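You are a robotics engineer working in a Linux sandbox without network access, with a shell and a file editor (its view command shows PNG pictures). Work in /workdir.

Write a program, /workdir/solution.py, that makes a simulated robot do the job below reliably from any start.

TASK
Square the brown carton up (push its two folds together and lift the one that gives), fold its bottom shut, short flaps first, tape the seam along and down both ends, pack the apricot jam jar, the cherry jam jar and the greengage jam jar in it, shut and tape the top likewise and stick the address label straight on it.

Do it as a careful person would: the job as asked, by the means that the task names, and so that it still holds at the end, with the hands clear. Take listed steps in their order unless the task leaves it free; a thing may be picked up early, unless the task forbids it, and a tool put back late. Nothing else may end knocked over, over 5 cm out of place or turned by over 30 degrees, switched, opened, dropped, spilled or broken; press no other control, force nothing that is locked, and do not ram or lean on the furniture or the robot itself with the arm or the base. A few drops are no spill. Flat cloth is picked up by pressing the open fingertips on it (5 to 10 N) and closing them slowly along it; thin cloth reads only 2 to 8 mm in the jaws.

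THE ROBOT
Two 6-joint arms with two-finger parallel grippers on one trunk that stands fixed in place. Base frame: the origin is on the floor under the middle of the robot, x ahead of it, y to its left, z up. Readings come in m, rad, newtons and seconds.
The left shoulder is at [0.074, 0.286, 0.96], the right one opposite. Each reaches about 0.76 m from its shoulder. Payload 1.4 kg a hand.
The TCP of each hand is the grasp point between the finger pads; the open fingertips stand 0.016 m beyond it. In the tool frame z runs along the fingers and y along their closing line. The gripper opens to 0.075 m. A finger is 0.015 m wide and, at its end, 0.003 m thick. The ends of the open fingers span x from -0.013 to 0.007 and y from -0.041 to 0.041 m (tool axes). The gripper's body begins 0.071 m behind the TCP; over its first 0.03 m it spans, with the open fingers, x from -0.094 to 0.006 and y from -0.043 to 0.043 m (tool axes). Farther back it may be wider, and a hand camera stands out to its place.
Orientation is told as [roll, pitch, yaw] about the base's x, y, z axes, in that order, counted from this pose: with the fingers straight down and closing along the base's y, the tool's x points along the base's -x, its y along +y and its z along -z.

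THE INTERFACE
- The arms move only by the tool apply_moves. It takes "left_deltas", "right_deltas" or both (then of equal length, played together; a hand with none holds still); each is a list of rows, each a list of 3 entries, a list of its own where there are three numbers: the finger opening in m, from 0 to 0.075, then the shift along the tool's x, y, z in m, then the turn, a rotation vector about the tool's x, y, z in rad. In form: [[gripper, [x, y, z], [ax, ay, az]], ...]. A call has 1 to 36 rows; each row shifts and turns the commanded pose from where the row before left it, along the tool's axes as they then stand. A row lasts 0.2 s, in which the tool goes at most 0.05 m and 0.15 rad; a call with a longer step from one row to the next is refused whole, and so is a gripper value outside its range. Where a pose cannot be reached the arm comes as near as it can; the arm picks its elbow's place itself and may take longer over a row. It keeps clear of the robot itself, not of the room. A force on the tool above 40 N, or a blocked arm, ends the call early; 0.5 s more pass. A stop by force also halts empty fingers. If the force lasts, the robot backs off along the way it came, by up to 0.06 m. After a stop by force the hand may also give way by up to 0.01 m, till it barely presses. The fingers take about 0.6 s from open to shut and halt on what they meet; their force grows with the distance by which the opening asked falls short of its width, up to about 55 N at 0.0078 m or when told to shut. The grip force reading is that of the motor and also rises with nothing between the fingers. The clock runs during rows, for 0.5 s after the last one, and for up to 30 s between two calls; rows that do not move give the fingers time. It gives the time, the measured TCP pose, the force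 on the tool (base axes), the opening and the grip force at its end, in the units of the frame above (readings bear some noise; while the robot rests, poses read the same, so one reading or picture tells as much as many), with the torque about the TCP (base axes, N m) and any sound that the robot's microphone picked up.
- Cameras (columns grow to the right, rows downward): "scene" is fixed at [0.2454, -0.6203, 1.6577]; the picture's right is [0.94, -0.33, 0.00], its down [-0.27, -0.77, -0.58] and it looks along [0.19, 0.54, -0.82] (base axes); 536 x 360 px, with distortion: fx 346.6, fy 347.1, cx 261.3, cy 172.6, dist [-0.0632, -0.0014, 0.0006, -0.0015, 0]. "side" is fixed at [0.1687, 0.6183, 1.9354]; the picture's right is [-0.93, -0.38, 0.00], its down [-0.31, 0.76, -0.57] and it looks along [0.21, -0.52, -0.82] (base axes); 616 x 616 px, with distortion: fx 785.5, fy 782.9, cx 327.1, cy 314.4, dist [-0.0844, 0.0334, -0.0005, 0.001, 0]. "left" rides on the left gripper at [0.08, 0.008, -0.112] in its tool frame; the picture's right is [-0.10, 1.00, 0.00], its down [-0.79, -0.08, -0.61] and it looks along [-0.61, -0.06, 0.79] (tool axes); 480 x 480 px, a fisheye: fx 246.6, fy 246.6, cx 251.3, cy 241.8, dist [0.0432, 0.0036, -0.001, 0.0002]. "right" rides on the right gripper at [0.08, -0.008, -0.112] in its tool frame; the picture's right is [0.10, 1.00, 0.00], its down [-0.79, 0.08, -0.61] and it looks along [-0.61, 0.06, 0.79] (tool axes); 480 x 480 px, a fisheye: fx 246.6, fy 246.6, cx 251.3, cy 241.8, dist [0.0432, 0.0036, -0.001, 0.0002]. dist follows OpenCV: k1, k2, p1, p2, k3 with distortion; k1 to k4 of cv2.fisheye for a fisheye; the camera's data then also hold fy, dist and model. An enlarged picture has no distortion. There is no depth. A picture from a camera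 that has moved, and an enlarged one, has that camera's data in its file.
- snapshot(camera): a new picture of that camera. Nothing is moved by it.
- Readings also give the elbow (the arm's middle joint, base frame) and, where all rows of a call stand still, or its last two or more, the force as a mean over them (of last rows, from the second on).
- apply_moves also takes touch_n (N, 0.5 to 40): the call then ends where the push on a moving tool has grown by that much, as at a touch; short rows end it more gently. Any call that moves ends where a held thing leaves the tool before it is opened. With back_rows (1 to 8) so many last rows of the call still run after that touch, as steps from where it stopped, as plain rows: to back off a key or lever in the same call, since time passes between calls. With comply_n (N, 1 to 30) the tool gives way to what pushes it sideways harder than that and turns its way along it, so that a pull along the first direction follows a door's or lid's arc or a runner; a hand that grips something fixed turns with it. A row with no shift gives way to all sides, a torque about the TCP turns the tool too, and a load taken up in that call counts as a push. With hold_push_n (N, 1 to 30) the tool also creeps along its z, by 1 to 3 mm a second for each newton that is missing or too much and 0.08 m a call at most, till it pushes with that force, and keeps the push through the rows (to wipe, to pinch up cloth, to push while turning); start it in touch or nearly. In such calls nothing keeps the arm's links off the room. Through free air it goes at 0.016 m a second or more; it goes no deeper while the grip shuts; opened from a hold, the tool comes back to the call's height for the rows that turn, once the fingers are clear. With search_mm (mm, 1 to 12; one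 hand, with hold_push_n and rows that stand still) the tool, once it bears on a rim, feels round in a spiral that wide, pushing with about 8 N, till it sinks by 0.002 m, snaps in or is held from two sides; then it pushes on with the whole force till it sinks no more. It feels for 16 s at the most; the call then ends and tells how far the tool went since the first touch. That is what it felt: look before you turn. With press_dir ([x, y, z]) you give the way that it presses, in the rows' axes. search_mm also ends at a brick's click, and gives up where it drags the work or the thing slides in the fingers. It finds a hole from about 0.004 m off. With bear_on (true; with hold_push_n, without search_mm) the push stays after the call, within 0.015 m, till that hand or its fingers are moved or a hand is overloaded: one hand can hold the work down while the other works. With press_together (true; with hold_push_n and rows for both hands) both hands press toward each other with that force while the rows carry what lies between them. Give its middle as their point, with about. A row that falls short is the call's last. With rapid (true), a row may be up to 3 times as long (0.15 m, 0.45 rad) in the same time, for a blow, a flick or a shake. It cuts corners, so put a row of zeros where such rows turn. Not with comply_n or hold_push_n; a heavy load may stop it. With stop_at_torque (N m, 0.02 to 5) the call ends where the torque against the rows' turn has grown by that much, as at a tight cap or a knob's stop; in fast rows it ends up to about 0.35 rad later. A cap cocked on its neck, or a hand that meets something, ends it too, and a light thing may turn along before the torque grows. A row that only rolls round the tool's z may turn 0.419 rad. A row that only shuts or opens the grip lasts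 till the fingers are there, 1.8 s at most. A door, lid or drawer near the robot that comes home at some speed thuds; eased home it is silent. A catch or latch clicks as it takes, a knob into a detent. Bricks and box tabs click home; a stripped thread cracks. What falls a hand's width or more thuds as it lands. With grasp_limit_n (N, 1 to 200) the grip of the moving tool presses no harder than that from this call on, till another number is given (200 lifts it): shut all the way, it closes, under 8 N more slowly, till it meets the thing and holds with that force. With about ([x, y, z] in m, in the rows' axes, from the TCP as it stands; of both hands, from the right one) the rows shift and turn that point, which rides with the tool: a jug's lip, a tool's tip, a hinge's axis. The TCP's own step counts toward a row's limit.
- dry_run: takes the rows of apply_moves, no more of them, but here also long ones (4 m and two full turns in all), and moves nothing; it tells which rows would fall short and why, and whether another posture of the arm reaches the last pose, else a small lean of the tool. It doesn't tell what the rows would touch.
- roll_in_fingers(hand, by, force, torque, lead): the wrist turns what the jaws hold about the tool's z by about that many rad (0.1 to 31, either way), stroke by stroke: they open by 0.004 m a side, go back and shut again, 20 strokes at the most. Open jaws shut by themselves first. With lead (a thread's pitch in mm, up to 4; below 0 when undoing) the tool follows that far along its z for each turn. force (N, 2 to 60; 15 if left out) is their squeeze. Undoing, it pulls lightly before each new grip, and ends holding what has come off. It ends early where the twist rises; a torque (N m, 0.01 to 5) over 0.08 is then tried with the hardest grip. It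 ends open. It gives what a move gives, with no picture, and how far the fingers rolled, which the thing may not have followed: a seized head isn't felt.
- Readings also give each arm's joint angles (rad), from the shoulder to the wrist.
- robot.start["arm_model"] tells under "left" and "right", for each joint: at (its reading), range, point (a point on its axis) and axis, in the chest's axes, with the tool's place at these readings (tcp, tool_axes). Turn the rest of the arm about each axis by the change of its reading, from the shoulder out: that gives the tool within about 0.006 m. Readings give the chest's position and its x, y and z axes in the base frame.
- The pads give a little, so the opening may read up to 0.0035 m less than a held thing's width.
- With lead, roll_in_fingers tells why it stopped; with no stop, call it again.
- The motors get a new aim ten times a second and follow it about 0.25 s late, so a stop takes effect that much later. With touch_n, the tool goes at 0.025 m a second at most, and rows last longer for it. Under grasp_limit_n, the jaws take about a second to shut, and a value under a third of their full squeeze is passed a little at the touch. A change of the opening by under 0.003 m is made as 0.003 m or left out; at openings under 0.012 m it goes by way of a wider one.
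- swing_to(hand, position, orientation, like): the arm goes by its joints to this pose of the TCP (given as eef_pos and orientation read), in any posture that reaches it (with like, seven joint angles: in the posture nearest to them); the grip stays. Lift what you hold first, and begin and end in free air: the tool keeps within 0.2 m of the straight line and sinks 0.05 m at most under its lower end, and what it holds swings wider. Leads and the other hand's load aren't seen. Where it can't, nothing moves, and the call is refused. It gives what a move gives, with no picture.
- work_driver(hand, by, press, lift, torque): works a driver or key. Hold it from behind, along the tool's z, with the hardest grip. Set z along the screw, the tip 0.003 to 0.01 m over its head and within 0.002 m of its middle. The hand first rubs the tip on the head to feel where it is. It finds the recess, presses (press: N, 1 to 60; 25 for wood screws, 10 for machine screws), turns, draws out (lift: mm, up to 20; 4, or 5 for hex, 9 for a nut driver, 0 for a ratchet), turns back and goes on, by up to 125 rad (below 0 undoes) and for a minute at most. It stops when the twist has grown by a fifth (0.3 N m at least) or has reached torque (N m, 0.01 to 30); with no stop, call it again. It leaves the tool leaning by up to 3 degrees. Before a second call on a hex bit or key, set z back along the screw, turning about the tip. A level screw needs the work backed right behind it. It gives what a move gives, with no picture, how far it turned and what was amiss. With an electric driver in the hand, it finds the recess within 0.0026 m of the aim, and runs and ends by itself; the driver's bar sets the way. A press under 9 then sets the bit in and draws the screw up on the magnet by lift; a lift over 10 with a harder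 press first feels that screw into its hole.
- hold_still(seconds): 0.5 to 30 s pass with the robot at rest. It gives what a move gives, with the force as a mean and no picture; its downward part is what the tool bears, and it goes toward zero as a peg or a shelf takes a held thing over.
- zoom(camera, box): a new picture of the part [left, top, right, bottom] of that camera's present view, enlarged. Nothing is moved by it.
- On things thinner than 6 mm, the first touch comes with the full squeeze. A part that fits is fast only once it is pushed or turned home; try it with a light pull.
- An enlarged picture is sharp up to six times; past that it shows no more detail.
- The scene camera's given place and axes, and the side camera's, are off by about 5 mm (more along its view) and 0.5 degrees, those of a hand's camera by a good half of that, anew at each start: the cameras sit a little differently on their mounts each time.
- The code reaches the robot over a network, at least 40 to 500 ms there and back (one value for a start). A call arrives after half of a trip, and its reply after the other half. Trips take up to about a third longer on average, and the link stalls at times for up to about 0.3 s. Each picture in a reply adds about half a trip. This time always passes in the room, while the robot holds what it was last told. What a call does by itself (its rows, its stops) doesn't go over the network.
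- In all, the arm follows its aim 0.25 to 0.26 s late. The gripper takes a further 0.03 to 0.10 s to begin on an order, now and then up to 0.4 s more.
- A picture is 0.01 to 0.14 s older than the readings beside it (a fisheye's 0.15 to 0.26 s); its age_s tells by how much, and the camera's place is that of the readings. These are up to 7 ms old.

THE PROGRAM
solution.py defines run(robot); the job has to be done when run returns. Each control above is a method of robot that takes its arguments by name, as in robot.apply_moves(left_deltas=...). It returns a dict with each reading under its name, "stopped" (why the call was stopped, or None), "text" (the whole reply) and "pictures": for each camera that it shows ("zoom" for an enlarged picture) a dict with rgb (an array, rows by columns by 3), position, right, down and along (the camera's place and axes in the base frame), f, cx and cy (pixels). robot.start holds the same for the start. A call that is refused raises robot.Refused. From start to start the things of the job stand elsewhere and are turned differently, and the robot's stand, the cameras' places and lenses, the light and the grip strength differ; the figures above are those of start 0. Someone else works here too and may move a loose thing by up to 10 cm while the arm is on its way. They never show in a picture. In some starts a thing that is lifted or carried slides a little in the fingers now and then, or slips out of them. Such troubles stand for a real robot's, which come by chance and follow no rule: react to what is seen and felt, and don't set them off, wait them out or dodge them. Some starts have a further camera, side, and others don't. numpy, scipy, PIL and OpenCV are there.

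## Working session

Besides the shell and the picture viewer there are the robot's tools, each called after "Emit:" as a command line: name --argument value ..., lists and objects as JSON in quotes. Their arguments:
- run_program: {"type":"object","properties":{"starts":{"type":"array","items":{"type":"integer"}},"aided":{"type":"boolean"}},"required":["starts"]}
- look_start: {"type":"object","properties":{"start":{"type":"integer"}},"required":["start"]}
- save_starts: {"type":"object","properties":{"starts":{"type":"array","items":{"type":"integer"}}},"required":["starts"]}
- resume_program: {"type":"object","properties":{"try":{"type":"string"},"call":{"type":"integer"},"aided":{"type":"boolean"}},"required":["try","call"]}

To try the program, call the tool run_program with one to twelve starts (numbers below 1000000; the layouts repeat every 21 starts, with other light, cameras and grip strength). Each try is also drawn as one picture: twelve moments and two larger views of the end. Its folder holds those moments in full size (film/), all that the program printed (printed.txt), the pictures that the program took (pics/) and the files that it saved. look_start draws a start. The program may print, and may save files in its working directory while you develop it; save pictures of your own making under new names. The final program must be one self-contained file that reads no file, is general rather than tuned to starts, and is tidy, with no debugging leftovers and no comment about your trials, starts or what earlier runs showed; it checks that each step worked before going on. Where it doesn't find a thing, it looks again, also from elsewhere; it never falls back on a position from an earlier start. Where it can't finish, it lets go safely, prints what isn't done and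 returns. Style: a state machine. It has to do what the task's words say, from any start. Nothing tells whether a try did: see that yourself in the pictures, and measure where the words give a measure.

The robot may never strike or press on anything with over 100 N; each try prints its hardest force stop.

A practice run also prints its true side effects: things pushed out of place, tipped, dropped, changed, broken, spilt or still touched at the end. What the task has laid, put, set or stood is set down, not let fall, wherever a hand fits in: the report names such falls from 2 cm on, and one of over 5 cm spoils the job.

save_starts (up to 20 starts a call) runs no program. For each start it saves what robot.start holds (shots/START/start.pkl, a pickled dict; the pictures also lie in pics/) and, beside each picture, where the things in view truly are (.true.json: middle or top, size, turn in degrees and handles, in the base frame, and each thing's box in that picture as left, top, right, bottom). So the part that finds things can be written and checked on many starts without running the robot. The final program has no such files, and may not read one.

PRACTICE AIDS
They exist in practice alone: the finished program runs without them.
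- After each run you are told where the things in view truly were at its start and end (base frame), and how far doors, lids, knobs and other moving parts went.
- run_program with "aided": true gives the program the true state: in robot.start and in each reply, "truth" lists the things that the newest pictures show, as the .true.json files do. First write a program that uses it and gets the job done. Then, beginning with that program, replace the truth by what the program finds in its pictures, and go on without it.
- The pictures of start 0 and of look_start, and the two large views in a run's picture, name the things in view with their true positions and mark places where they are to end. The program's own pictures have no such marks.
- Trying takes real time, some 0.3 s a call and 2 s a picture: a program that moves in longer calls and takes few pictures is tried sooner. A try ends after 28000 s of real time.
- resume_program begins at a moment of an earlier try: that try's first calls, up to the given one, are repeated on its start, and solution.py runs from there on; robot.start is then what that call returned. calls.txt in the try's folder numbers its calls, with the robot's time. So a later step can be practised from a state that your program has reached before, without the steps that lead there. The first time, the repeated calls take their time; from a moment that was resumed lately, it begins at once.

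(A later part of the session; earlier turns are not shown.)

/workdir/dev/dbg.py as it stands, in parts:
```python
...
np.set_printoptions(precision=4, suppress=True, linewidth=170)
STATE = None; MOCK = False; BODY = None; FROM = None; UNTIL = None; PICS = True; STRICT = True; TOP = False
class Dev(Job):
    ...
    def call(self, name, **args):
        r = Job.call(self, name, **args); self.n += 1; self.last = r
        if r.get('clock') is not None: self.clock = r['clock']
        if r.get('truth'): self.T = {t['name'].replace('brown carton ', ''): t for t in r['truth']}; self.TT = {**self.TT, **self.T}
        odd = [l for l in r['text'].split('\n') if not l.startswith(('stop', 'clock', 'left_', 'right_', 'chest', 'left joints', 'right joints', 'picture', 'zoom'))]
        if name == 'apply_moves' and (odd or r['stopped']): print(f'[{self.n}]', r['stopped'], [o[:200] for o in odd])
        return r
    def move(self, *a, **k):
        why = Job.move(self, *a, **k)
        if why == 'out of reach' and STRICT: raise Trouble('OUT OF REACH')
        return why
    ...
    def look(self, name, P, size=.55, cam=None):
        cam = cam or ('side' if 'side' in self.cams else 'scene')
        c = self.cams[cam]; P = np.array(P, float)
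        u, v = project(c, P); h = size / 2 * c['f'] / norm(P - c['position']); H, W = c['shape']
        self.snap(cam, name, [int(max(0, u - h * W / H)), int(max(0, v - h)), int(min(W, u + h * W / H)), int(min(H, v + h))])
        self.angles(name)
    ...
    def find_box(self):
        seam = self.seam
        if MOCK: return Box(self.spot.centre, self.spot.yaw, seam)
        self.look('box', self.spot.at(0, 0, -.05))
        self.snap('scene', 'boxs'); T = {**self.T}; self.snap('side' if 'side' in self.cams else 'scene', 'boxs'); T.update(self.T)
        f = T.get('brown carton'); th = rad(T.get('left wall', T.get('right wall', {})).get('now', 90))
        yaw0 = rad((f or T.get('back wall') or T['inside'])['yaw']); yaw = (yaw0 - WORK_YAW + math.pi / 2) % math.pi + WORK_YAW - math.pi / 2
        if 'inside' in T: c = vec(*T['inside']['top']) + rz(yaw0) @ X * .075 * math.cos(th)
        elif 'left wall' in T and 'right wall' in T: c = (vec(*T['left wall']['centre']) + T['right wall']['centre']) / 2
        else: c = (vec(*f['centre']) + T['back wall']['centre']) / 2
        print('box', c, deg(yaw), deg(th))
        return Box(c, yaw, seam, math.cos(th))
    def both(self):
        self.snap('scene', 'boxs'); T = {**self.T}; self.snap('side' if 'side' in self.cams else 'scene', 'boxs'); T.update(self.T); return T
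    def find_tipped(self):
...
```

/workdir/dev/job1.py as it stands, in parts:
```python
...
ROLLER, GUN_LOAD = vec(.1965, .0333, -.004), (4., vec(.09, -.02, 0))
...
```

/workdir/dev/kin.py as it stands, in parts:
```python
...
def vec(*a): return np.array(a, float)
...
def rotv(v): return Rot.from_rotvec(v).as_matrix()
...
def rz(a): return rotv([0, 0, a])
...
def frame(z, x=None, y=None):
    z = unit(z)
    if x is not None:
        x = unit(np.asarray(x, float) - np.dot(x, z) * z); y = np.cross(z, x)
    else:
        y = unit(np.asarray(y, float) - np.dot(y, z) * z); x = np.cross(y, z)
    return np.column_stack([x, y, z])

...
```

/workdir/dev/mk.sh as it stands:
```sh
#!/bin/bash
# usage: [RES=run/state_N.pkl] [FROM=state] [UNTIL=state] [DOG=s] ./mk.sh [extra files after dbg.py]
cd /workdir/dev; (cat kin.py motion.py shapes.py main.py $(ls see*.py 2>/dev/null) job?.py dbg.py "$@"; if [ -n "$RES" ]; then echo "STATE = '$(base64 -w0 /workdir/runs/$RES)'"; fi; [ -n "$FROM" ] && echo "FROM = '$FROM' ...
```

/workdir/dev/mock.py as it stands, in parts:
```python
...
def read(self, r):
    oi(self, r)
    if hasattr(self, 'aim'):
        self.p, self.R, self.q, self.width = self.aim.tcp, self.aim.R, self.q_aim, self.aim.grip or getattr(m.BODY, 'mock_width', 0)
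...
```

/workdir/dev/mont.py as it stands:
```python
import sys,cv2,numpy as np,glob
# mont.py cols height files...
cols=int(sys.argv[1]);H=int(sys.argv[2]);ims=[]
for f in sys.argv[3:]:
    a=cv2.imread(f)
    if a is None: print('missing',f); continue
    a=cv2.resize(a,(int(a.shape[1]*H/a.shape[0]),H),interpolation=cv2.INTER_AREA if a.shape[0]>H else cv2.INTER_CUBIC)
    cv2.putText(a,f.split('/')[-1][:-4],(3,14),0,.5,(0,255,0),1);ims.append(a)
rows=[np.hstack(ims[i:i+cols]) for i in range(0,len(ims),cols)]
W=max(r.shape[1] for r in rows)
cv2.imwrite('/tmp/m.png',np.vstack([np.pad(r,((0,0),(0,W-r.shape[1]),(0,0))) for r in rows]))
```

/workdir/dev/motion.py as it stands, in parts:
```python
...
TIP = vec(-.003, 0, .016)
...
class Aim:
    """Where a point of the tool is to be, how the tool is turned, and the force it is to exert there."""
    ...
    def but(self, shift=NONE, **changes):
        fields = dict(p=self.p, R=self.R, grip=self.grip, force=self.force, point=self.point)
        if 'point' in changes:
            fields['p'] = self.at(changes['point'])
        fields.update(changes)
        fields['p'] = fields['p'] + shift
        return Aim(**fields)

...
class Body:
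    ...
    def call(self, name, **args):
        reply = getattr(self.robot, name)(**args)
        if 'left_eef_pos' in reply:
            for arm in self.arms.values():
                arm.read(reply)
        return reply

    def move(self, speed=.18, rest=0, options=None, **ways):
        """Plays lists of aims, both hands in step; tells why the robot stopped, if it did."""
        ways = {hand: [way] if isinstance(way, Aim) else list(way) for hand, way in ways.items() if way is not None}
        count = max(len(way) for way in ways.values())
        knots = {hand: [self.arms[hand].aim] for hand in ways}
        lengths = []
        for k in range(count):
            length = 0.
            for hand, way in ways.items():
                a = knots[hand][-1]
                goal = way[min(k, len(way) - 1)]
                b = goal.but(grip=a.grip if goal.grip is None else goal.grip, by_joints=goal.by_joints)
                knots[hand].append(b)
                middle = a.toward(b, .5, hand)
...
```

```bash
cd /workdir; cd dev; python3 - <<'E'
s=open('dbg.py').read()
old=s[s.index("        if 'inside' in T: c = vec"):s.index("        print('box', c")]
new='''        if 'inside' in T: c = vec(*T['inside']['top']) + rz(yaw0) @ X * .075 * math.cos(th)
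        elif 'left wall' in T and 'right wall' in T: c = (vec(*T['left wall']['centre']) + T['right wall']['centre']) / 2
        elif 'back wall' in T and f: c = (vec(*f['centre']) + T['back wall']['centre']) / 2
        else:
            c = vec(*(f or T['back wall'])['centre']); w = rz(yaw) @ Y
            c = c + w * .074 * np.sign((self.spot.centre - c) @ w)
'''
s=s.replace(old,new); open('dbg.py','w').write(s)
E
RES=083_start11/state_230.pkl DOG=700 ./mk.sh
```

```text
ok
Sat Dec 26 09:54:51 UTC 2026
```

Emit:
resume_program --try "083_start11" --call 230 --aided true

```text
start 11: the program ran to its end; ended at 590 s after 90 calls; force stops 0; side effects: none; picture: runs/085_start11/film.png
truly, at the start (base frame, m): brown carton middle [0.415, 0.065, 0.742], turned -86.0 degrees; apricot jam jar middle [0.379, -0.288, 0.782], turned -112.0 degrees; brown carton inside top [0.373, 0.062, 0.818], turned -86.0 degrees; cherry jam jar middle [0.338, -0.39, 0.782], turned -112.0 degrees; greengage jam jar middle [0.438, -0.371, 0.782], turned -112.0 degrees; address label middle [0.373, 0.281, 0.815], turned -97.0 degrees; brown carton right bottom flap middle [0.346, -0.12, 0.744], turned to -0.0 degrees (shut 90.0, open 0.0); brown carton back bottom flap middle [0.34, -0.091, 0.751], turned to 0.0 degrees (shut 90.0, open 0.0); brown carton right wall middle [0.429, -0.114, 0.744], turned to 2.0 degrees (shut 90.0, open 0.0); label feeder middle [0.399, 0.278, 0.777], turned -97.0 degrees; brown carton back wall middle [0.426, -0.084, 0.751], turned to 178.0 degrees (shut 90.0, open 0.0); jam board middle [0.396, -0.354, 0.746], turned -112.0 degrees; brown carton right top flap middle [0.511, -0.108, 0.744], turned to -0.0 degrees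 (shut 90.0, open 0.0); brown carton back top flap middle [0.512, -0.077, 0.751], turned to 0.0 degrees (shut 90.0, open 0.0); brown carton front bottom flap middle [0.328, 0.059, 0.742], turned to 0.0 degrees (shut 90.0, open 0.0); brown carton left bottom flap middle [0.33, 0.089, 0.748], turned to 0.0 degrees (shut 90.0, open 0.0)
truly, at the end (base frame, m): brown carton middle [0.419, -0.071, 0.79], turned 155.0 degrees; apricot jam jar middle [0.511, -0.025, 0.777], turned 131.0 degrees; cherry jam jar middle [0.458, -0.004, 0.775], turned 130.0 degrees; address label middle [0.373, 0.281, 0.815], turned -97.0 degrees; jam board middle [0.396, -0.354, 0.746], turned -112.0 degrees; label feeder middle [0.399, 0.278, 0.777], turned -97.0 degrees
truly, parts that move: brown carton right bottom flap turns from 90 (shut) to 0 (open) degrees: -0 at the start, -0 to -0 on the way, -0 at the end; brown carton back bottom flap turns from 90 (shut) to 0 (open) degrees: 0 at the start, 0 to 0 on the way, 0 at the end; brown carton right wall turns from 90 (shut) to 0 (open) degrees: 2 at the start, 2 to 90 on the way, 89.9 at the end; brown carton back wall turns from 90 (shut) to 0 (open) degrees: 178 at the start, 90 to 178 on the way, 90.1 at the end; brown carton right top flap turns from 90 (shut) to 0 (open) degrees: -0 at the start, -0 to 109.5 on the way, 90 at the end; brown carton back top flap turns from 90 (shut) to 0 (open) degrees: 0 at the start, 0 to 90.3 on the way, 90.3 at the end; brown carton front bottom flap turns from 90 (shut) to 0 (open) degrees: 0 at the start, 0 to 90 on the way, 90 at the end; brown carton left bottom flap turns from 90 (shut) to 0 (open) degrees: 0 at the start, 0 to 0 on the way, 0 at the end
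ne None tilt 90
[293] None ['heard: rip']
gun r p [ 0.532 -0.04   0.85 ] err [-25.  13.  -0.] deg [1.2 4.5 2.1] F [ 2.9  0.8 -3.6] w 0.0218 m 0.56
    btf=90 bw=90 fbf=90 ftf=90 ltf=90 lw=90 rtf=90 rw=90 None None tilt 90
gun r p [ 0.502 -0.037  0.847] err [-25.   3.  -8.] deg [0.5 4.9 1.8] F [ 1.7 -0.7 -0.1] w 0.0218 m 0.63
    btf=90 bw=90 fbf=90 ftf=90 ltf=90 lw=90 rtf=90 rw=90 None None tilt 90
gun r p [ 0.47  -0.022  0.847] err [-12.  -3.  -8.] deg [-0.4  2.8  0.3] F [ 2.1 -1.2  2.1] w 0.0218 m 0.67
    btf=90 bw=90 fbf=90 ftf=90 ltf=90 lw=90 rtf=90 rw=90 None None tilt 90
   top btf=90 bw=90 fbf=90 ftf=90 ltf=90 lw=90 rtf=90 rw=90 None None tilt 90
== mark tape2 call 296 t=535.5
steady l p [0.46  0.051 0.841] err [-0. -1. -2.] deg [1.2 0.7 0.4] F [-1.   2.6 16.1] w 0.0505 m 0.72
steady r p [ 0.468 -0.02   0.847] err [-14.  -1.  -8.] deg [-0.2  3.1  0.2] F [ 2.7 -0.2  0.5] w 0.0218 m 0.67
   steady btf=90 bw=90 fbf=90 ftf=90 ltf=90 lw=90 rtf=90 rw=90 None None tilt 90
[300] None ['heard: snap']
gun -0.01 0.012 10 miss [-13.  -8. -10.] trim [8. 5. 0.] lean err -2.8 [2.0122 1.6003 0.1   ]
[301] None ['heard: rip']
gun -0.05 0.012 35 miss [ -5.  -3. -13.] trim [11.  6.  0.] lean err -2.7 [1.5769 0.4043 0.3   ]
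[302] None ['heard: rip']
gun -0.075 0.012 54 miss [  4.   2. -13.] trim [8. 5. 0.] lean err -1.7 [ 0.9364 -0.1151  0.7   ]
gun -0.097 0.012 54 miss [  3.   1. -13.] trim [7. 4. 0.] lean err -1.3 [ 0.8758 -0.695  -0.8   ]
[304] None ['heard: rip']
gun -0.108 0.004 54 miss [ -5.   3. -13.] trim [10.  2.  0.] lean err -1.7 [-0.278  -0.3503 -1.4   ]
gun -0.115 0.004 54 miss [ -2.  -2. -19.] trim [11.  4.  0.] lean err -2.6 [-0.5555  0.9547 -4.5   ]
gun -0.119 -0.012 54 miss [  6.  -9. -13.] trim [0. 9. 8.] lean err -0.2 [-2.8091  0.3452 -2.9   ]
gun -0.117 -0.03 54 miss [ 5. -2. -1.] trim [ 0. 10.  9.] lean err -0.1 [-4.     -2.3066 -2.8   ]
[308] None ['heard: rip']
gun -0.117 -0.058 54 miss [ 5. -2. -3.] trim [-0. 11. 10.] lean err 0.4 [-4.3197 -0.911  -2.1   ]
[309] None ['heard: snap, rip, snap, rip, snap']
gun -0.117 -0.058 38 miss [ 3. 11. 12.] trim [-0.  5.  3.] lean err 0.5 [-4.223  -0.6452 -5.5   ]
gun -0.117 -0.058 24 miss [-3. 14. 13.] trim [-0. -3. -5.] lean err 0.2 [-3.7276 -0.5245 -4.5   ]
   cut btf=90 bw=90 ftf=90 ltf=90 lw=90 rtf=90 rw=90 None None tilt 90
== mark return_gun call 313 t=571.2
laid r p [ 0.599 -0.248  0.767] err [1. 1. 2.] deg [ 1.  -0.4 -0.3] F [-1.1  0.1  4.6] w 0.0218 m 0.26
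== mark label call 320 t=589.5
wall 464 s
```

```bash
cd /workdir/runs/085_start11; ls; head -c 7000 printed.txt | cut -c1-190
```

```text
calls.txt
film
film.png
p231_box.pkl
p231_box.png
p232_boxs.pkl
p232_boxs.png
p233_boxs.pkl
p233_boxs.png
p255_flat.pkl
p255_flat.png
p268_box.pkl
p268_box.png
p269_boxs.pkl
p269_boxs.png
p270_boxs.pkl
p270_boxs.png
p280_gun.pkl
p280_gun.png
p284_ready.pkl
p284_ready.png
p296_top.pkl
p296_top.png
p299_steady.pkl
p299_steady.png
p311_cut.pkl
p311_cut.png
pics
printed.txt
q271_fetch_gun_scene.jpg
q271_fetch_gun_scene.pkl
q275_fetch_gun_right.jpg
q275_fetch_gun_right.pkl
solution.py
state_242.pkl
state_267.pkl
state_280.pkl
state_284.pkl
state_296.pkl
state_313.pkl
state_320.pkl
   box  None None tilt 90
box [ 0.4427 -0.0057  0.79  ] -28.000000000000014 90.0
15 3.0 l p [0.356 0.039 0.886] err [-2.  4. -1.] deg [ 1.   0.4 -0. ] F [-3.8  1.5  0.9] w 0.0366 m 0.35
15 3.0 r p [ 0.524 -0.055  0.895] err [ 1. -4. -4.] deg [-0.8  0.3 -0.2] F [6.1 0.9 3.7] w 0.075 m 0.14
    btf=0 bw=90 fbf=90 ftf=-1 ltf=12 lw=90 rtf=11 rw=90 None None tilt 90
30 3.3 l p [0.365 0.035 0.883] err [-5.  6.  1.] deg [ 1.2  0.9 -0.4] F [-3.5  0.7  4.2] w 0.0366 m 0.35
30 3.3 r p [ 0.513 -0.049  0.891] err [ 2. -5. -4.] deg [-0.6 -0.3 -0. ] F [ 5.7 -1.3  2.2] w 0.075 m 0.20
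    btf=0 bw=90 fbf=90 ftf=-1 ltf=24 lw=90 rtf=21 rw=90 None None tilt 90
48 3.9 l p [0.378 0.028 0.874] err [-4.  5.  2.] deg [ 0.8  0.9 -0.3] F [-1.3  0.7  2.9] w 0.0365 m 0.36
48 3.9 r p [ 0.496 -0.041  0.879] err [-2. -2. -8.] deg [-0.9  0.8  0.1] F [5.  0.1 2.6] w 0.075 m 0.28
    btf=0 bw=90 fbf=90 ftf=-1 ltf=45 lw=90 rtf=40 rw=90 None None tilt 90
in l p [ 0.387 -0.     0.824] err [ 6. 12. -8.] deg [1.6 0.2 2.5] F [2.6 1.1 3.1] w 0.0138 m 0.35
in r p [ 0.479 -0.031  0.828] err [ 4. -5. -2.] deg [-0.6 -0.7 -0.3] F [-0.2 -0.3  3.4] w 0.0749 m 0.53
    btf=1 bw=90 fbf=90 ftf=-1 ltf=95 lw=90 rtf=99 rw=90 None None tilt 90
held l p [0.314 0.025 0.898] err [3. 1. 6.] deg [-0.8 -1.  -0. ] F [ 1.1 -1.3 -0.9] w 0.014 m 0.20
held r p [ 0.478 -0.031  0.824] err [ 3. -5. -6.] deg [-0.8 -0.4 -0.4] F [ 1.3 -0.2  5.4] w 0.075 m 0.53
    btf=1 bw=90 fbf=90 ftf=-1 ltf=98 lw=90 rtf=101 rw=90 None None tilt 90
== mark fold_long call 242 t=438.8
lean 1.15
shut l p [0.412 0.099 0.879] err [ 1.  4. -2.] deg [ 1.2 -0.2 -0.3] F [-5.9  5.4  1.7] w 0.0027 m 0.39
    btf=1 bw=90 fbf=90 ftf=-1 ltf=100 lw=90 rtf=103 rw=90 None None tilt 90
36 l p [0.401 0.082 0.871] err [ 1.  9. -3.] deg [-1.3  1.   2.9] F [-0.1  2.7  7.3] w 0.0029 m 0.44
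    btf=32 bw=90 fbf=90 ftf=-1 ltf=106 lw=90 rtf=110 rw=90 None None tilt 90
72 l p [0.396 0.065 0.85 ] err [ 3.  5. -4.] deg [-1.   1.5  1.4] F [ 2.8 -0.6  3.3] w 0.0026 m 0.08
    btf=69 bw=90 fbf=90 ftf=-1 ltf=88 lw=90 rtf=88 rw=90 None None tilt 90
flat r p [ 0.449 -0.003  0.839] err [-12. -10.  -4.] deg [-2.3  2.7 -0.1] F [ 1.4  0.5 11.2] w 0.0748 m 0.29
   flat btf=90 bw=90 fbf=90 ftf=-1 ltf=90 lw=90 rtf=90 rw=90 None None tilt 90
lean 0.9499999999999997
shut l p [ 0.344 -0.034  0.882] err [3. 2. 1.] deg [-0.1 -0.1  1.1] F [-7.1  3.6  3.9] w 0.003 m 0.26
    btf=90 bw=90 fbf=90 ftf=-0 ltf=90 lw=90 rtf=90 rw=90 None None tilt 90
36 l p [ 0.355 -0.008  0.872] err [ 2.  7. -3.] deg [0.4 0.3 1.9] F [-9.6  9.4 12.9] w 0.0027 m 0.32
    btf=90 bw=90 fbf=90 ftf=36 ltf=90 lw=90 rtf=90 rw=90 None None tilt 90
72 l p [0.362 0.005 0.848] err [ 2.  5. -6.] deg [ 0.2 -0.2  0.9] F [-5.5  8.4  6.4] w 0.0027 m 0.04
    btf=90 bw=90 fbf=90 ftf=72 ltf=90 lw=90 rtf=90 rw=90 None None tilt 90
== mark fetch_gun call 267 t=494.0
   box  None None tilt 90
box [ 0.4503 -0.0039  0.79  ] -24.999999999999996 90.0
gun 0.6943764686584473 [ 0.5975 -0.2485  0.794 ] -94.0 coarse [ 0.601 -0.243  0.765]
shut r p [ 0.602 -0.249  0.767] err [ 5. -1.  2.] deg [ 0.2 -0.9 -0.3] F [-4.5  0.1  1.6] w 0.0218 m 0.26
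   gun btf=51 bw=90 fbf=90 ftf=39 ltf=87 lw=90 rtf=87 rw=90 None None tilt 90
{'name': 'red tape gun', 'centre': [0.56, -0.303, 0.866], 'size': [0.307, 0.125, 0.058], 'yaw': -95.0, 'tilt': 13, 'foot_top_z': [0.813, 0.919], 'handles': [[0.552, -0.208, 0.856]]}
== mark tape call 280 t=510.5
   ready btf=51 bw=90 fbf=90 ftf=39 ltf=87 lw=90 rtf=87 rw=90 None None tilt 90
== mark ready call 284 t=518.9
hold l p [0.375 0.03  0.89 ] err [ 1. -2.  2.] deg [-0.3 -0.5  0. ] F [ 0.3 -0.4  0.1] w 0.075 m 0.84
    btf=51 bw=90 fbf=90 ftf=39 ltf=87 lw=90 rtf=87 rw=90 None None tilt 90
hold l p [0.374 0.03  0.878] err [ 1. -2.  0.] deg [-0.2 -0.3  0.1] F [0.3 0.1 3. ] w 0.0601 m 0.88
    btf=53 bw=90 fbf=90 ftf=47 ltf=87 lw=90 rtf=87 rw=90 None None tilt 90
hold l p [0.373 0.03  0.861] err [-0. -2. -2.] deg [-0.  -0.1  0.2] F [0.4 0.5 7.9] w 0.045 m 0.93
    btf=69 bw=90 fbf=90 ftf=65 ltf=88 lw=90 rtf=88 rw=90 None None tilt 90
hold l p [0.373 0.033 0.837] err [-0.  1. -6.] deg [0.9 0.  0.4] F [ 0.1  1.6 16.4] w 0.0396 m 0.84
    btf=90 bw=90 fbf=90 ftf=90 ltf=90 lw=90 rtf=90 rw=90 None None tilt 90
hold l p [0.371 0.034 0.835] err [-2.  2. -8.] deg [1.3 0.3 0.4] F [ 0.8  0.6 19.8] w 0.0396 m 0.84
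    btf=90 bw=90 fbf=90 ftf=90 ltf=90 lw=90 rtf=90 rw=90 None None tilt 90
gun r p [ 0.559 -0.057  0.762] err [-1. -2. -6.] deg [ 0.2  1.  -0.7] F [ 3.5 -0.3 -4.2] w 0.0218 m 0.53
    btf=90 bw=90 fbf=90 ftf=90 ltf=90 lw=90 rtf=90 rw=90 None None tilt 90
[291] None ['heard: rip, snap, rip']
gun r p [ 0.553 -0.055  0.791] err [-4. -2. -7.] deg [ 0.4  1.1 -0.1] F [ 6.7 -1.9 -5.9] w 0.0218 m 0.54
    btf=90 bw=90 fbf=90 ftf=90 ltf=90 lw=90 rtf=90 rw=90 None None tilt 90
[292] None ['heard: rip']
gun r p [ 0.553 -0.055  0.829] err [-4. -2. -7.] deg [ 0.3  1.3 -0.1] F [ 6.8 -2.9 -6.7] w 0.0218 m 0.54
    btf=90 bw=90 fbf=90 ftf=90 ltf=90 lw=90 rtf=90 rw=90 None None tilt 90
[293] None ['heard: rip']
gun r p [ 0.532 -0.04   0.85 ] err [-25.  13.  -0.] deg [1.2 4.5 2.1] F [ 2.9  0.8 -3.6] w 0.0218 m 0.56
    btf=90 bw=90 fbf=90 ftf=90 ltf=90 lw=90 rtf=90 rw=90 None None tilt 90
gun r p [ 0.502 -0.037  0.847] err [-25.   3.  -8.] deg [0.5 4.9 1.8] F [ 1.7 -0.7 -0.1] w 0.0218 m 0.63
    btf=90 bw=90 fbf=90 ftf=90 ltf=90 lw=90 rtf=90 rw=90 None None tilt 90
gun r p [ 0.47  -0.022  0.847] err [-12.  -3.  -8.] deg [-0.4  2.8  0.3] F [ 2.1 -1.2  2.1] w 0.0218 m 0.67
    btf=90 bw=90 fbf=90 ftf=90 ltf=90 lw=90 rtf=90 rw=90 None None tilt 90
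   top btf=90 bw=90 fbf=90 ftf=90 ltf=90 lw=90 rtf=90 rw=90 None None tilt 90
== mark tape2 call 296 t=535.5
steady l p [0.46  0.051 0.841] err [-0. -1. -2.] deg [1.2 0.7 0.4] F [-1.   2.6 16.1] w 0.0505 m 0.72
steady r p [ 0.468 -0.02   0.847] err [-14.  -1.  -8.] deg [-0.2  3.1  0.2] F [ 2.7 -0.2  0.5] w 0.0218 m 0.67
   steady btf=90 bw=90 fbf=90 ftf=90 ltf=90 lw=90 rtf=90 rw=90 None None tilt 90
[300] None ['heard: snap']
gun -0.01 0.012 10 miss [-13.  -8. -10.] trim [8. 5. 0.] lean err -2.8 [2.0122 1.6003 0.1   ]
[301] None ['heard: rip']
gun -0.05 0.012 35 miss [ -5.  -3. -13.] trim [11.  6.  0.] lean err -2.7 [1.5769 0.4043 0.3   ]
[302] None ['heard: rip']
gun -0.075 0.012 54 miss [  4.   2. -13.] trim [8. 5. 0.] lean err -1.7 [ 0.9364 -0.1151  0.7   ]
gun -0.097 0.012 54 miss [  3.   1. -13.] trim [7. 4. 0.] lean err -1.3 [ 0.8758 -0.695  -0.8   ]
[304] None ['heard: rip']
gun -0.108 0.004 54 miss [ -5.   3. -13.] trim [10.  2.  0.] lean err -1.7 [-0.278  -0.3503 -1.4   ]
gun -0.115 0.004 54 miss [ -2.  -2. -19.] trim [11.  4.  0.] lean err -2.6 [-0.5555  0.9547 -4.5   ]
gun -0.119 -0.012 54 miss [  6.  -9. -13.] trim [0. 9. 8.] lean err -0.2 [-2.8091  0.3452 -2.9   ]
gun -0.117 -0.03 54 miss [ 5. -2. -1.] trim [ 0. 10.  9.] lean err -0.1 [-4.     -2.3066 -2.8   ]
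[308] None ['heard: rip']
gun -0.117 -0.058 54 miss [ 5. -2. -3.] trim [-0. 11. 10.] lean err 0.4 [-4.3197 -0.911  -2.1   ]
[309] None ['heard:
```

View /workdir/runs/085_start11/film.png

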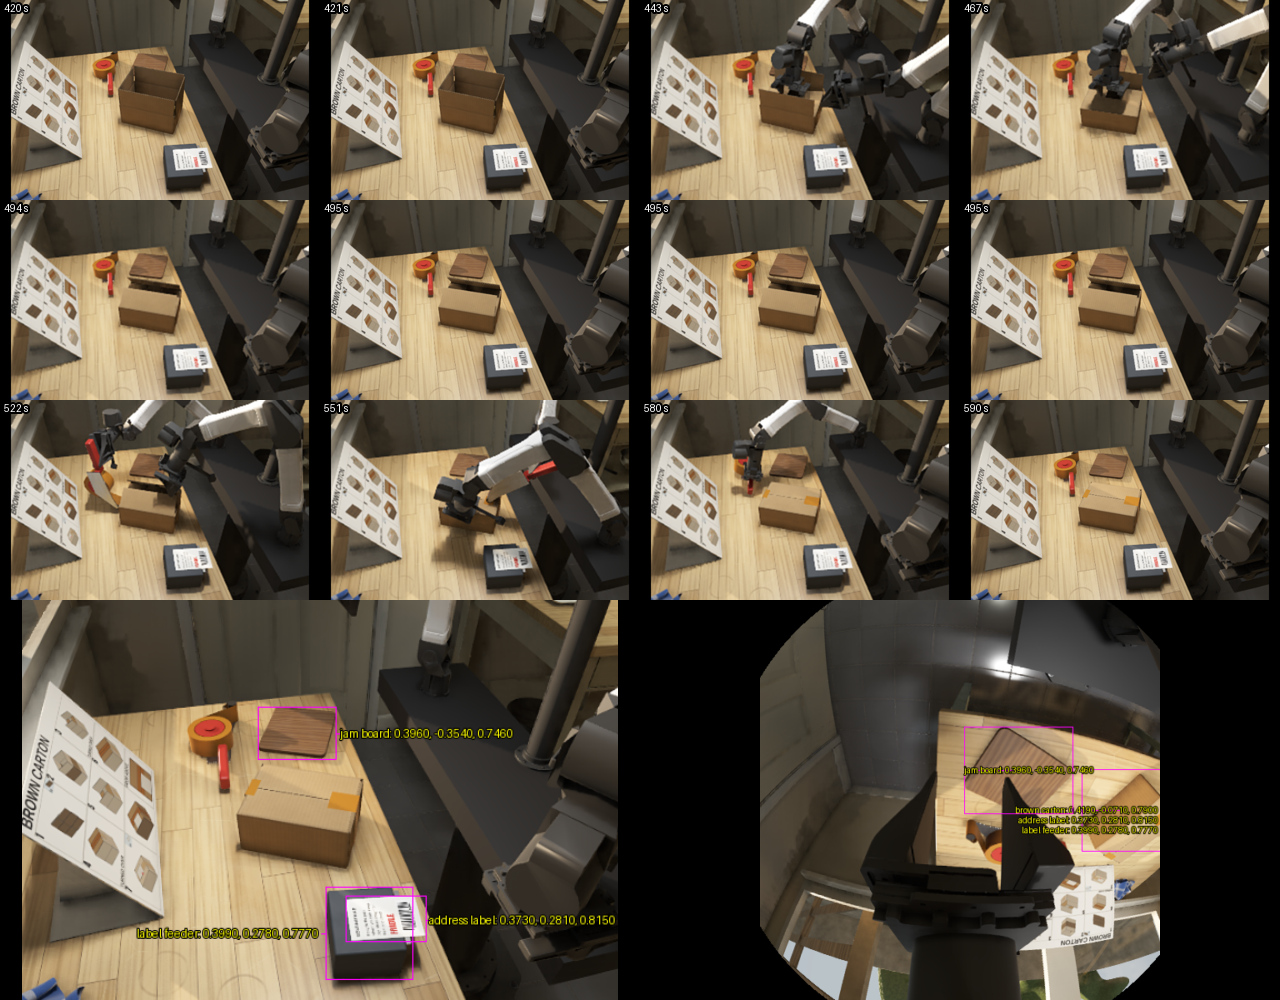

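```bash
cd /workdir/runs; ls 085_start11/film 075_start11 075_start11/film; python3 ../dev/mont.py 3 420 085_start11/p284_ready.png 085_start11/p296_top.png 085_start11/p299_steady.png 085_start11/p311_cut.png 085_start11/film/11*.png 075_start11/film/11*.png; grep -n "heard\|^gun" 075_start11/printed.txt | cut -c1-160 | head -40
```

```text
075_start11:
calls.txt
film
film.png
p093_steady.pkl
p093_steady.png
p105_cut.pkl
p105_cut.png
p115_gunback.pkl
p115_gunback.png
p116_taped.pkl
p116_taped.png
pics
printed.txt
q118_return_gun_left.jpg
q118_return_gun_left.pkl
solution.py
state_107.pkl
state_119.pkl

075_start11/film:
00_185s.png
01_185s.png
02_197s.png
03_197s.png
04_207s.png
05_207s.png
06_219s.png
07_219s.png
08_233s.png
09_233s.png
10_244s.png
11_244s.png

085_start11/film:
00_420s.png
01_421s.png
02_443s.png
03_467s.png
04_494s.png
05_495s.png
06_495s.png
07_495s.png
08_522s.png
09_551s.png
10_580s.png
11_590s.png
4:[94] None ['heard: rip']
5:gun -0.01 0.012 10 miss [-7.  3. -5.] trim [ 4. -2.  0.] lean err -1.1 [1.1485 2.466  0.7   ]
6:[95] None ['heard: rip, rip']
7:gun -0.05 0.012 35 miss [-5. -2. -7.] trim [ 7. -1.  0.] lean err -1.7 [0.6617 1.2815 1.    ]
8:[96] None ['heard: rip, rip']
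9:gun -0.075 0.012 54 miss [-0.  2. -8.] trim [ 7. -2.  0.] lean err -1.2 [ 0.2814 -0.3014  1.9   ]
10:gun -0.097 0.012 54 miss [ 2.  1. -7.] trim [ 6. -2.  0.] lean err -0.5 [ 0.5713 -1.8557 -0.5   ]
11:[98] None ['heard: rip']
12:gun -0.108 0.004 54 miss [3. 3. 1.] trim [ 5. -4.  0.] lean err -0.1 [-0.039  -0.1359  1.    ]
13:gun -0.115 0.004 54 miss [ -8.  -2. -17.] trim [ 9. -3.  0.] lean err -2.1 [ 1.272  -0.4383 -3.9   ]
14:gun -0.119 -0.012 54 miss [  1.  -8. -12.] trim [0. 2. 7.] lean err -0.6 [-2.0201  0.1379 -2.9   ]
15:gun -0.117 -0.03 54 miss [ 1. -3. -0.] trim [-0.  4.  8.] lean err -0.2 [-5.7021 -0.6453 -2.6   ]
16:[102] None ['heard: rip']
17:gun -0.117 -0.058 54 miss [ 0. -1. -0.] trim [-0.  4.  8.] lean err -0.2 [-4.5461 -0.4619 -2.7   ]
18:[103] None ['heard: snap']
19:gun -0.117 -0.058 38 miss [-1.  3.  5.] trim [-0.  2.  5.] lean err 0.3 [-4.8379 -0.9667 -6.    ]
20:gun -0.117 -0.058 24 miss [-7.  9.  8.] trim [-0. -3. -0.] lean err -0.5 [-3.4195 -0.6378 -4.9   ]
```

View /tmp/m.png

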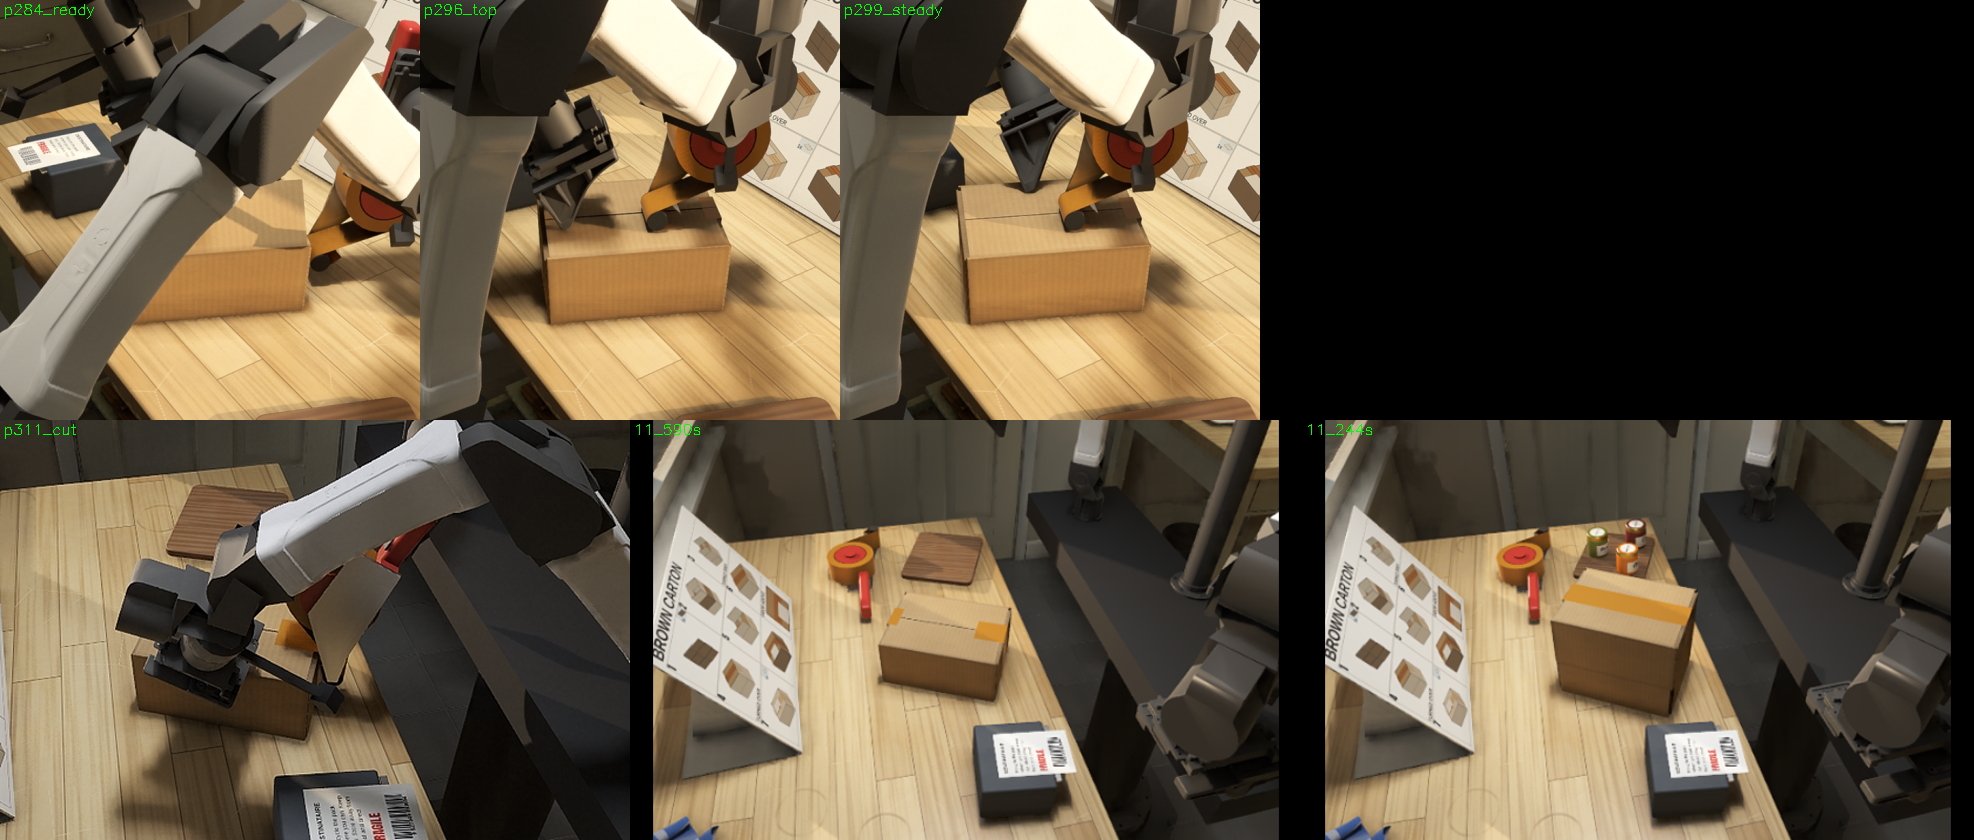

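```bash
cd /workdir/dev; grep -n "heard\|^gun r" ../runs/072_start11/printed.txt | cut -c1-150 | tail -14
python3 - <<'E'
s=open('motion.py').read()
s=s.replace("""        reply = getattr(self.robot, name)(**args)
""","""        reply = getattr(self.robot, name)(**args)
        self.heard += ''.join(line for line in reply['text'].split('\\n') if line.startswith('heard'))
""")
s=s.replace("""        count = max(len(way) for way in ways.values())
""","""        count = max(len(way) for way in ways.values())
        self.heard = ''
""")
open('motion.py','w').write(s)
s=open('dbg.py').read()
s=s.replace("'picture', 'zoom'))]","'picture', 'zoom', 'heard' if QUIET else 'zoom'))]").replace("TOP = False","TOP = False; QUIET = False")
open('dbg.py','w').write(s)
E
cat > e_tape.py <<'E'
QUIET = True
def tape(self):
    box, gun = self.box, self.roller
    def hold(opening, h, force):
        R = frame(rotv(-box.w * .4) @ -Z, x=-box.e)
        return Aim(box.at(-.085, 0, h), R, opening, force, TIP + X * .008)
    self.move(left=[hold(o, h, -Z * f) for o, h, f in ((.075, .045, 0), (.06, .035, 3), (.045, .02, 8), (.04, 0, 15), (.04, 0, 20))], speed=.06)
    def roll(s, h, lean, push, down, t=0):
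        aim = gun(s, h, lean, -box.e * push - Z * down).but(box.w * t)
        self.move(right=aim, left=hold(.04, 0, box.e * push - Z * 20), speed=.05)
        at = box.Q.T @ (self.right.at(ROLLER) - box.at(0, 0))
        print(f'aim {s:.3f} {h:.3f} {lean} {push} {down} at', np.round(at * 1e3), 'F', np.round(box.Q.T @ self.right.force, 1), self.heard)
        return at
    roll(.121, -.075, -10, 1, 0)
    for h, f in (-.07, 3), (-.064, 5), (-.058, 7), (-.046, 7), (-.034, 7), (-.022, 7):
        wall = roll(.117, h, -10, f, 0)[0]
    for h in np.arange(-.014, .015, .004):
        at = roll(.117, h, -10, 7, 0)
        if at[0] < wall - .012: break
    self.look('edge', box.at(.05, 0, 0), .3)
    for s, down in (.07, 8), (.058, 8), (.046, 7), (.034, 6), (.022, 5), (.01, 4):
        roll(s, .012, -5, 1.2, down)
    self.look('top', box.at(.05, 0, 0), .3)
Dev.tape = tape
E
RES=085_start11/state_284.pkl FROM=tape DOG=300 ./mk.sh e_tape.py
```

```text
53:gun r p [ 0.544 -0.039  0.829] err [ -5.   0. -10.] deg [ 0.2  1.9 -0.1] F [ 3.3  0.2 -4. ] w 0.0218 m 0.64
55:gun r p [ 0.538 -0.037  0.86 ] err [-7.  0. -9.] deg [0.4 1.8 0.5] F [ 5.4 -3.9 -6.2] w 0.0218 m 0.65
57:[86] None ['heard: rip']
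58:gun r p [ 0.538 -0.036  0.895] err [ -7.   2. -12.] deg [0.4 2.1 0.4] F [ 4.6 -3.3 -6.8] w 0.0218 m 0.65
60:gun r p [ 0.535 -0.029  0.921] err [-10.   9.   0.] deg [1.1 1.7 1.4] F [ 4.4 -0.7 -3.8] w 0.0218 m 0.67
62:gun r p [ 0.534 -0.032  0.917] err [ 17. -10.  -9.] deg [-1.  -1.6 -1.7] F [ 4.8 -0.6 -1. ] w 0.0218 m 0.76
64:[89] None ['heard: rip, rip']
65:gun r p [0.482 0.001 0.922] err [18. -6. -4.] deg [-0.9 -2.8 -0.8] F [2.6 1.2 0.7] w 0.0218 m 0.87
ok
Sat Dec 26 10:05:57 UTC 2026
```

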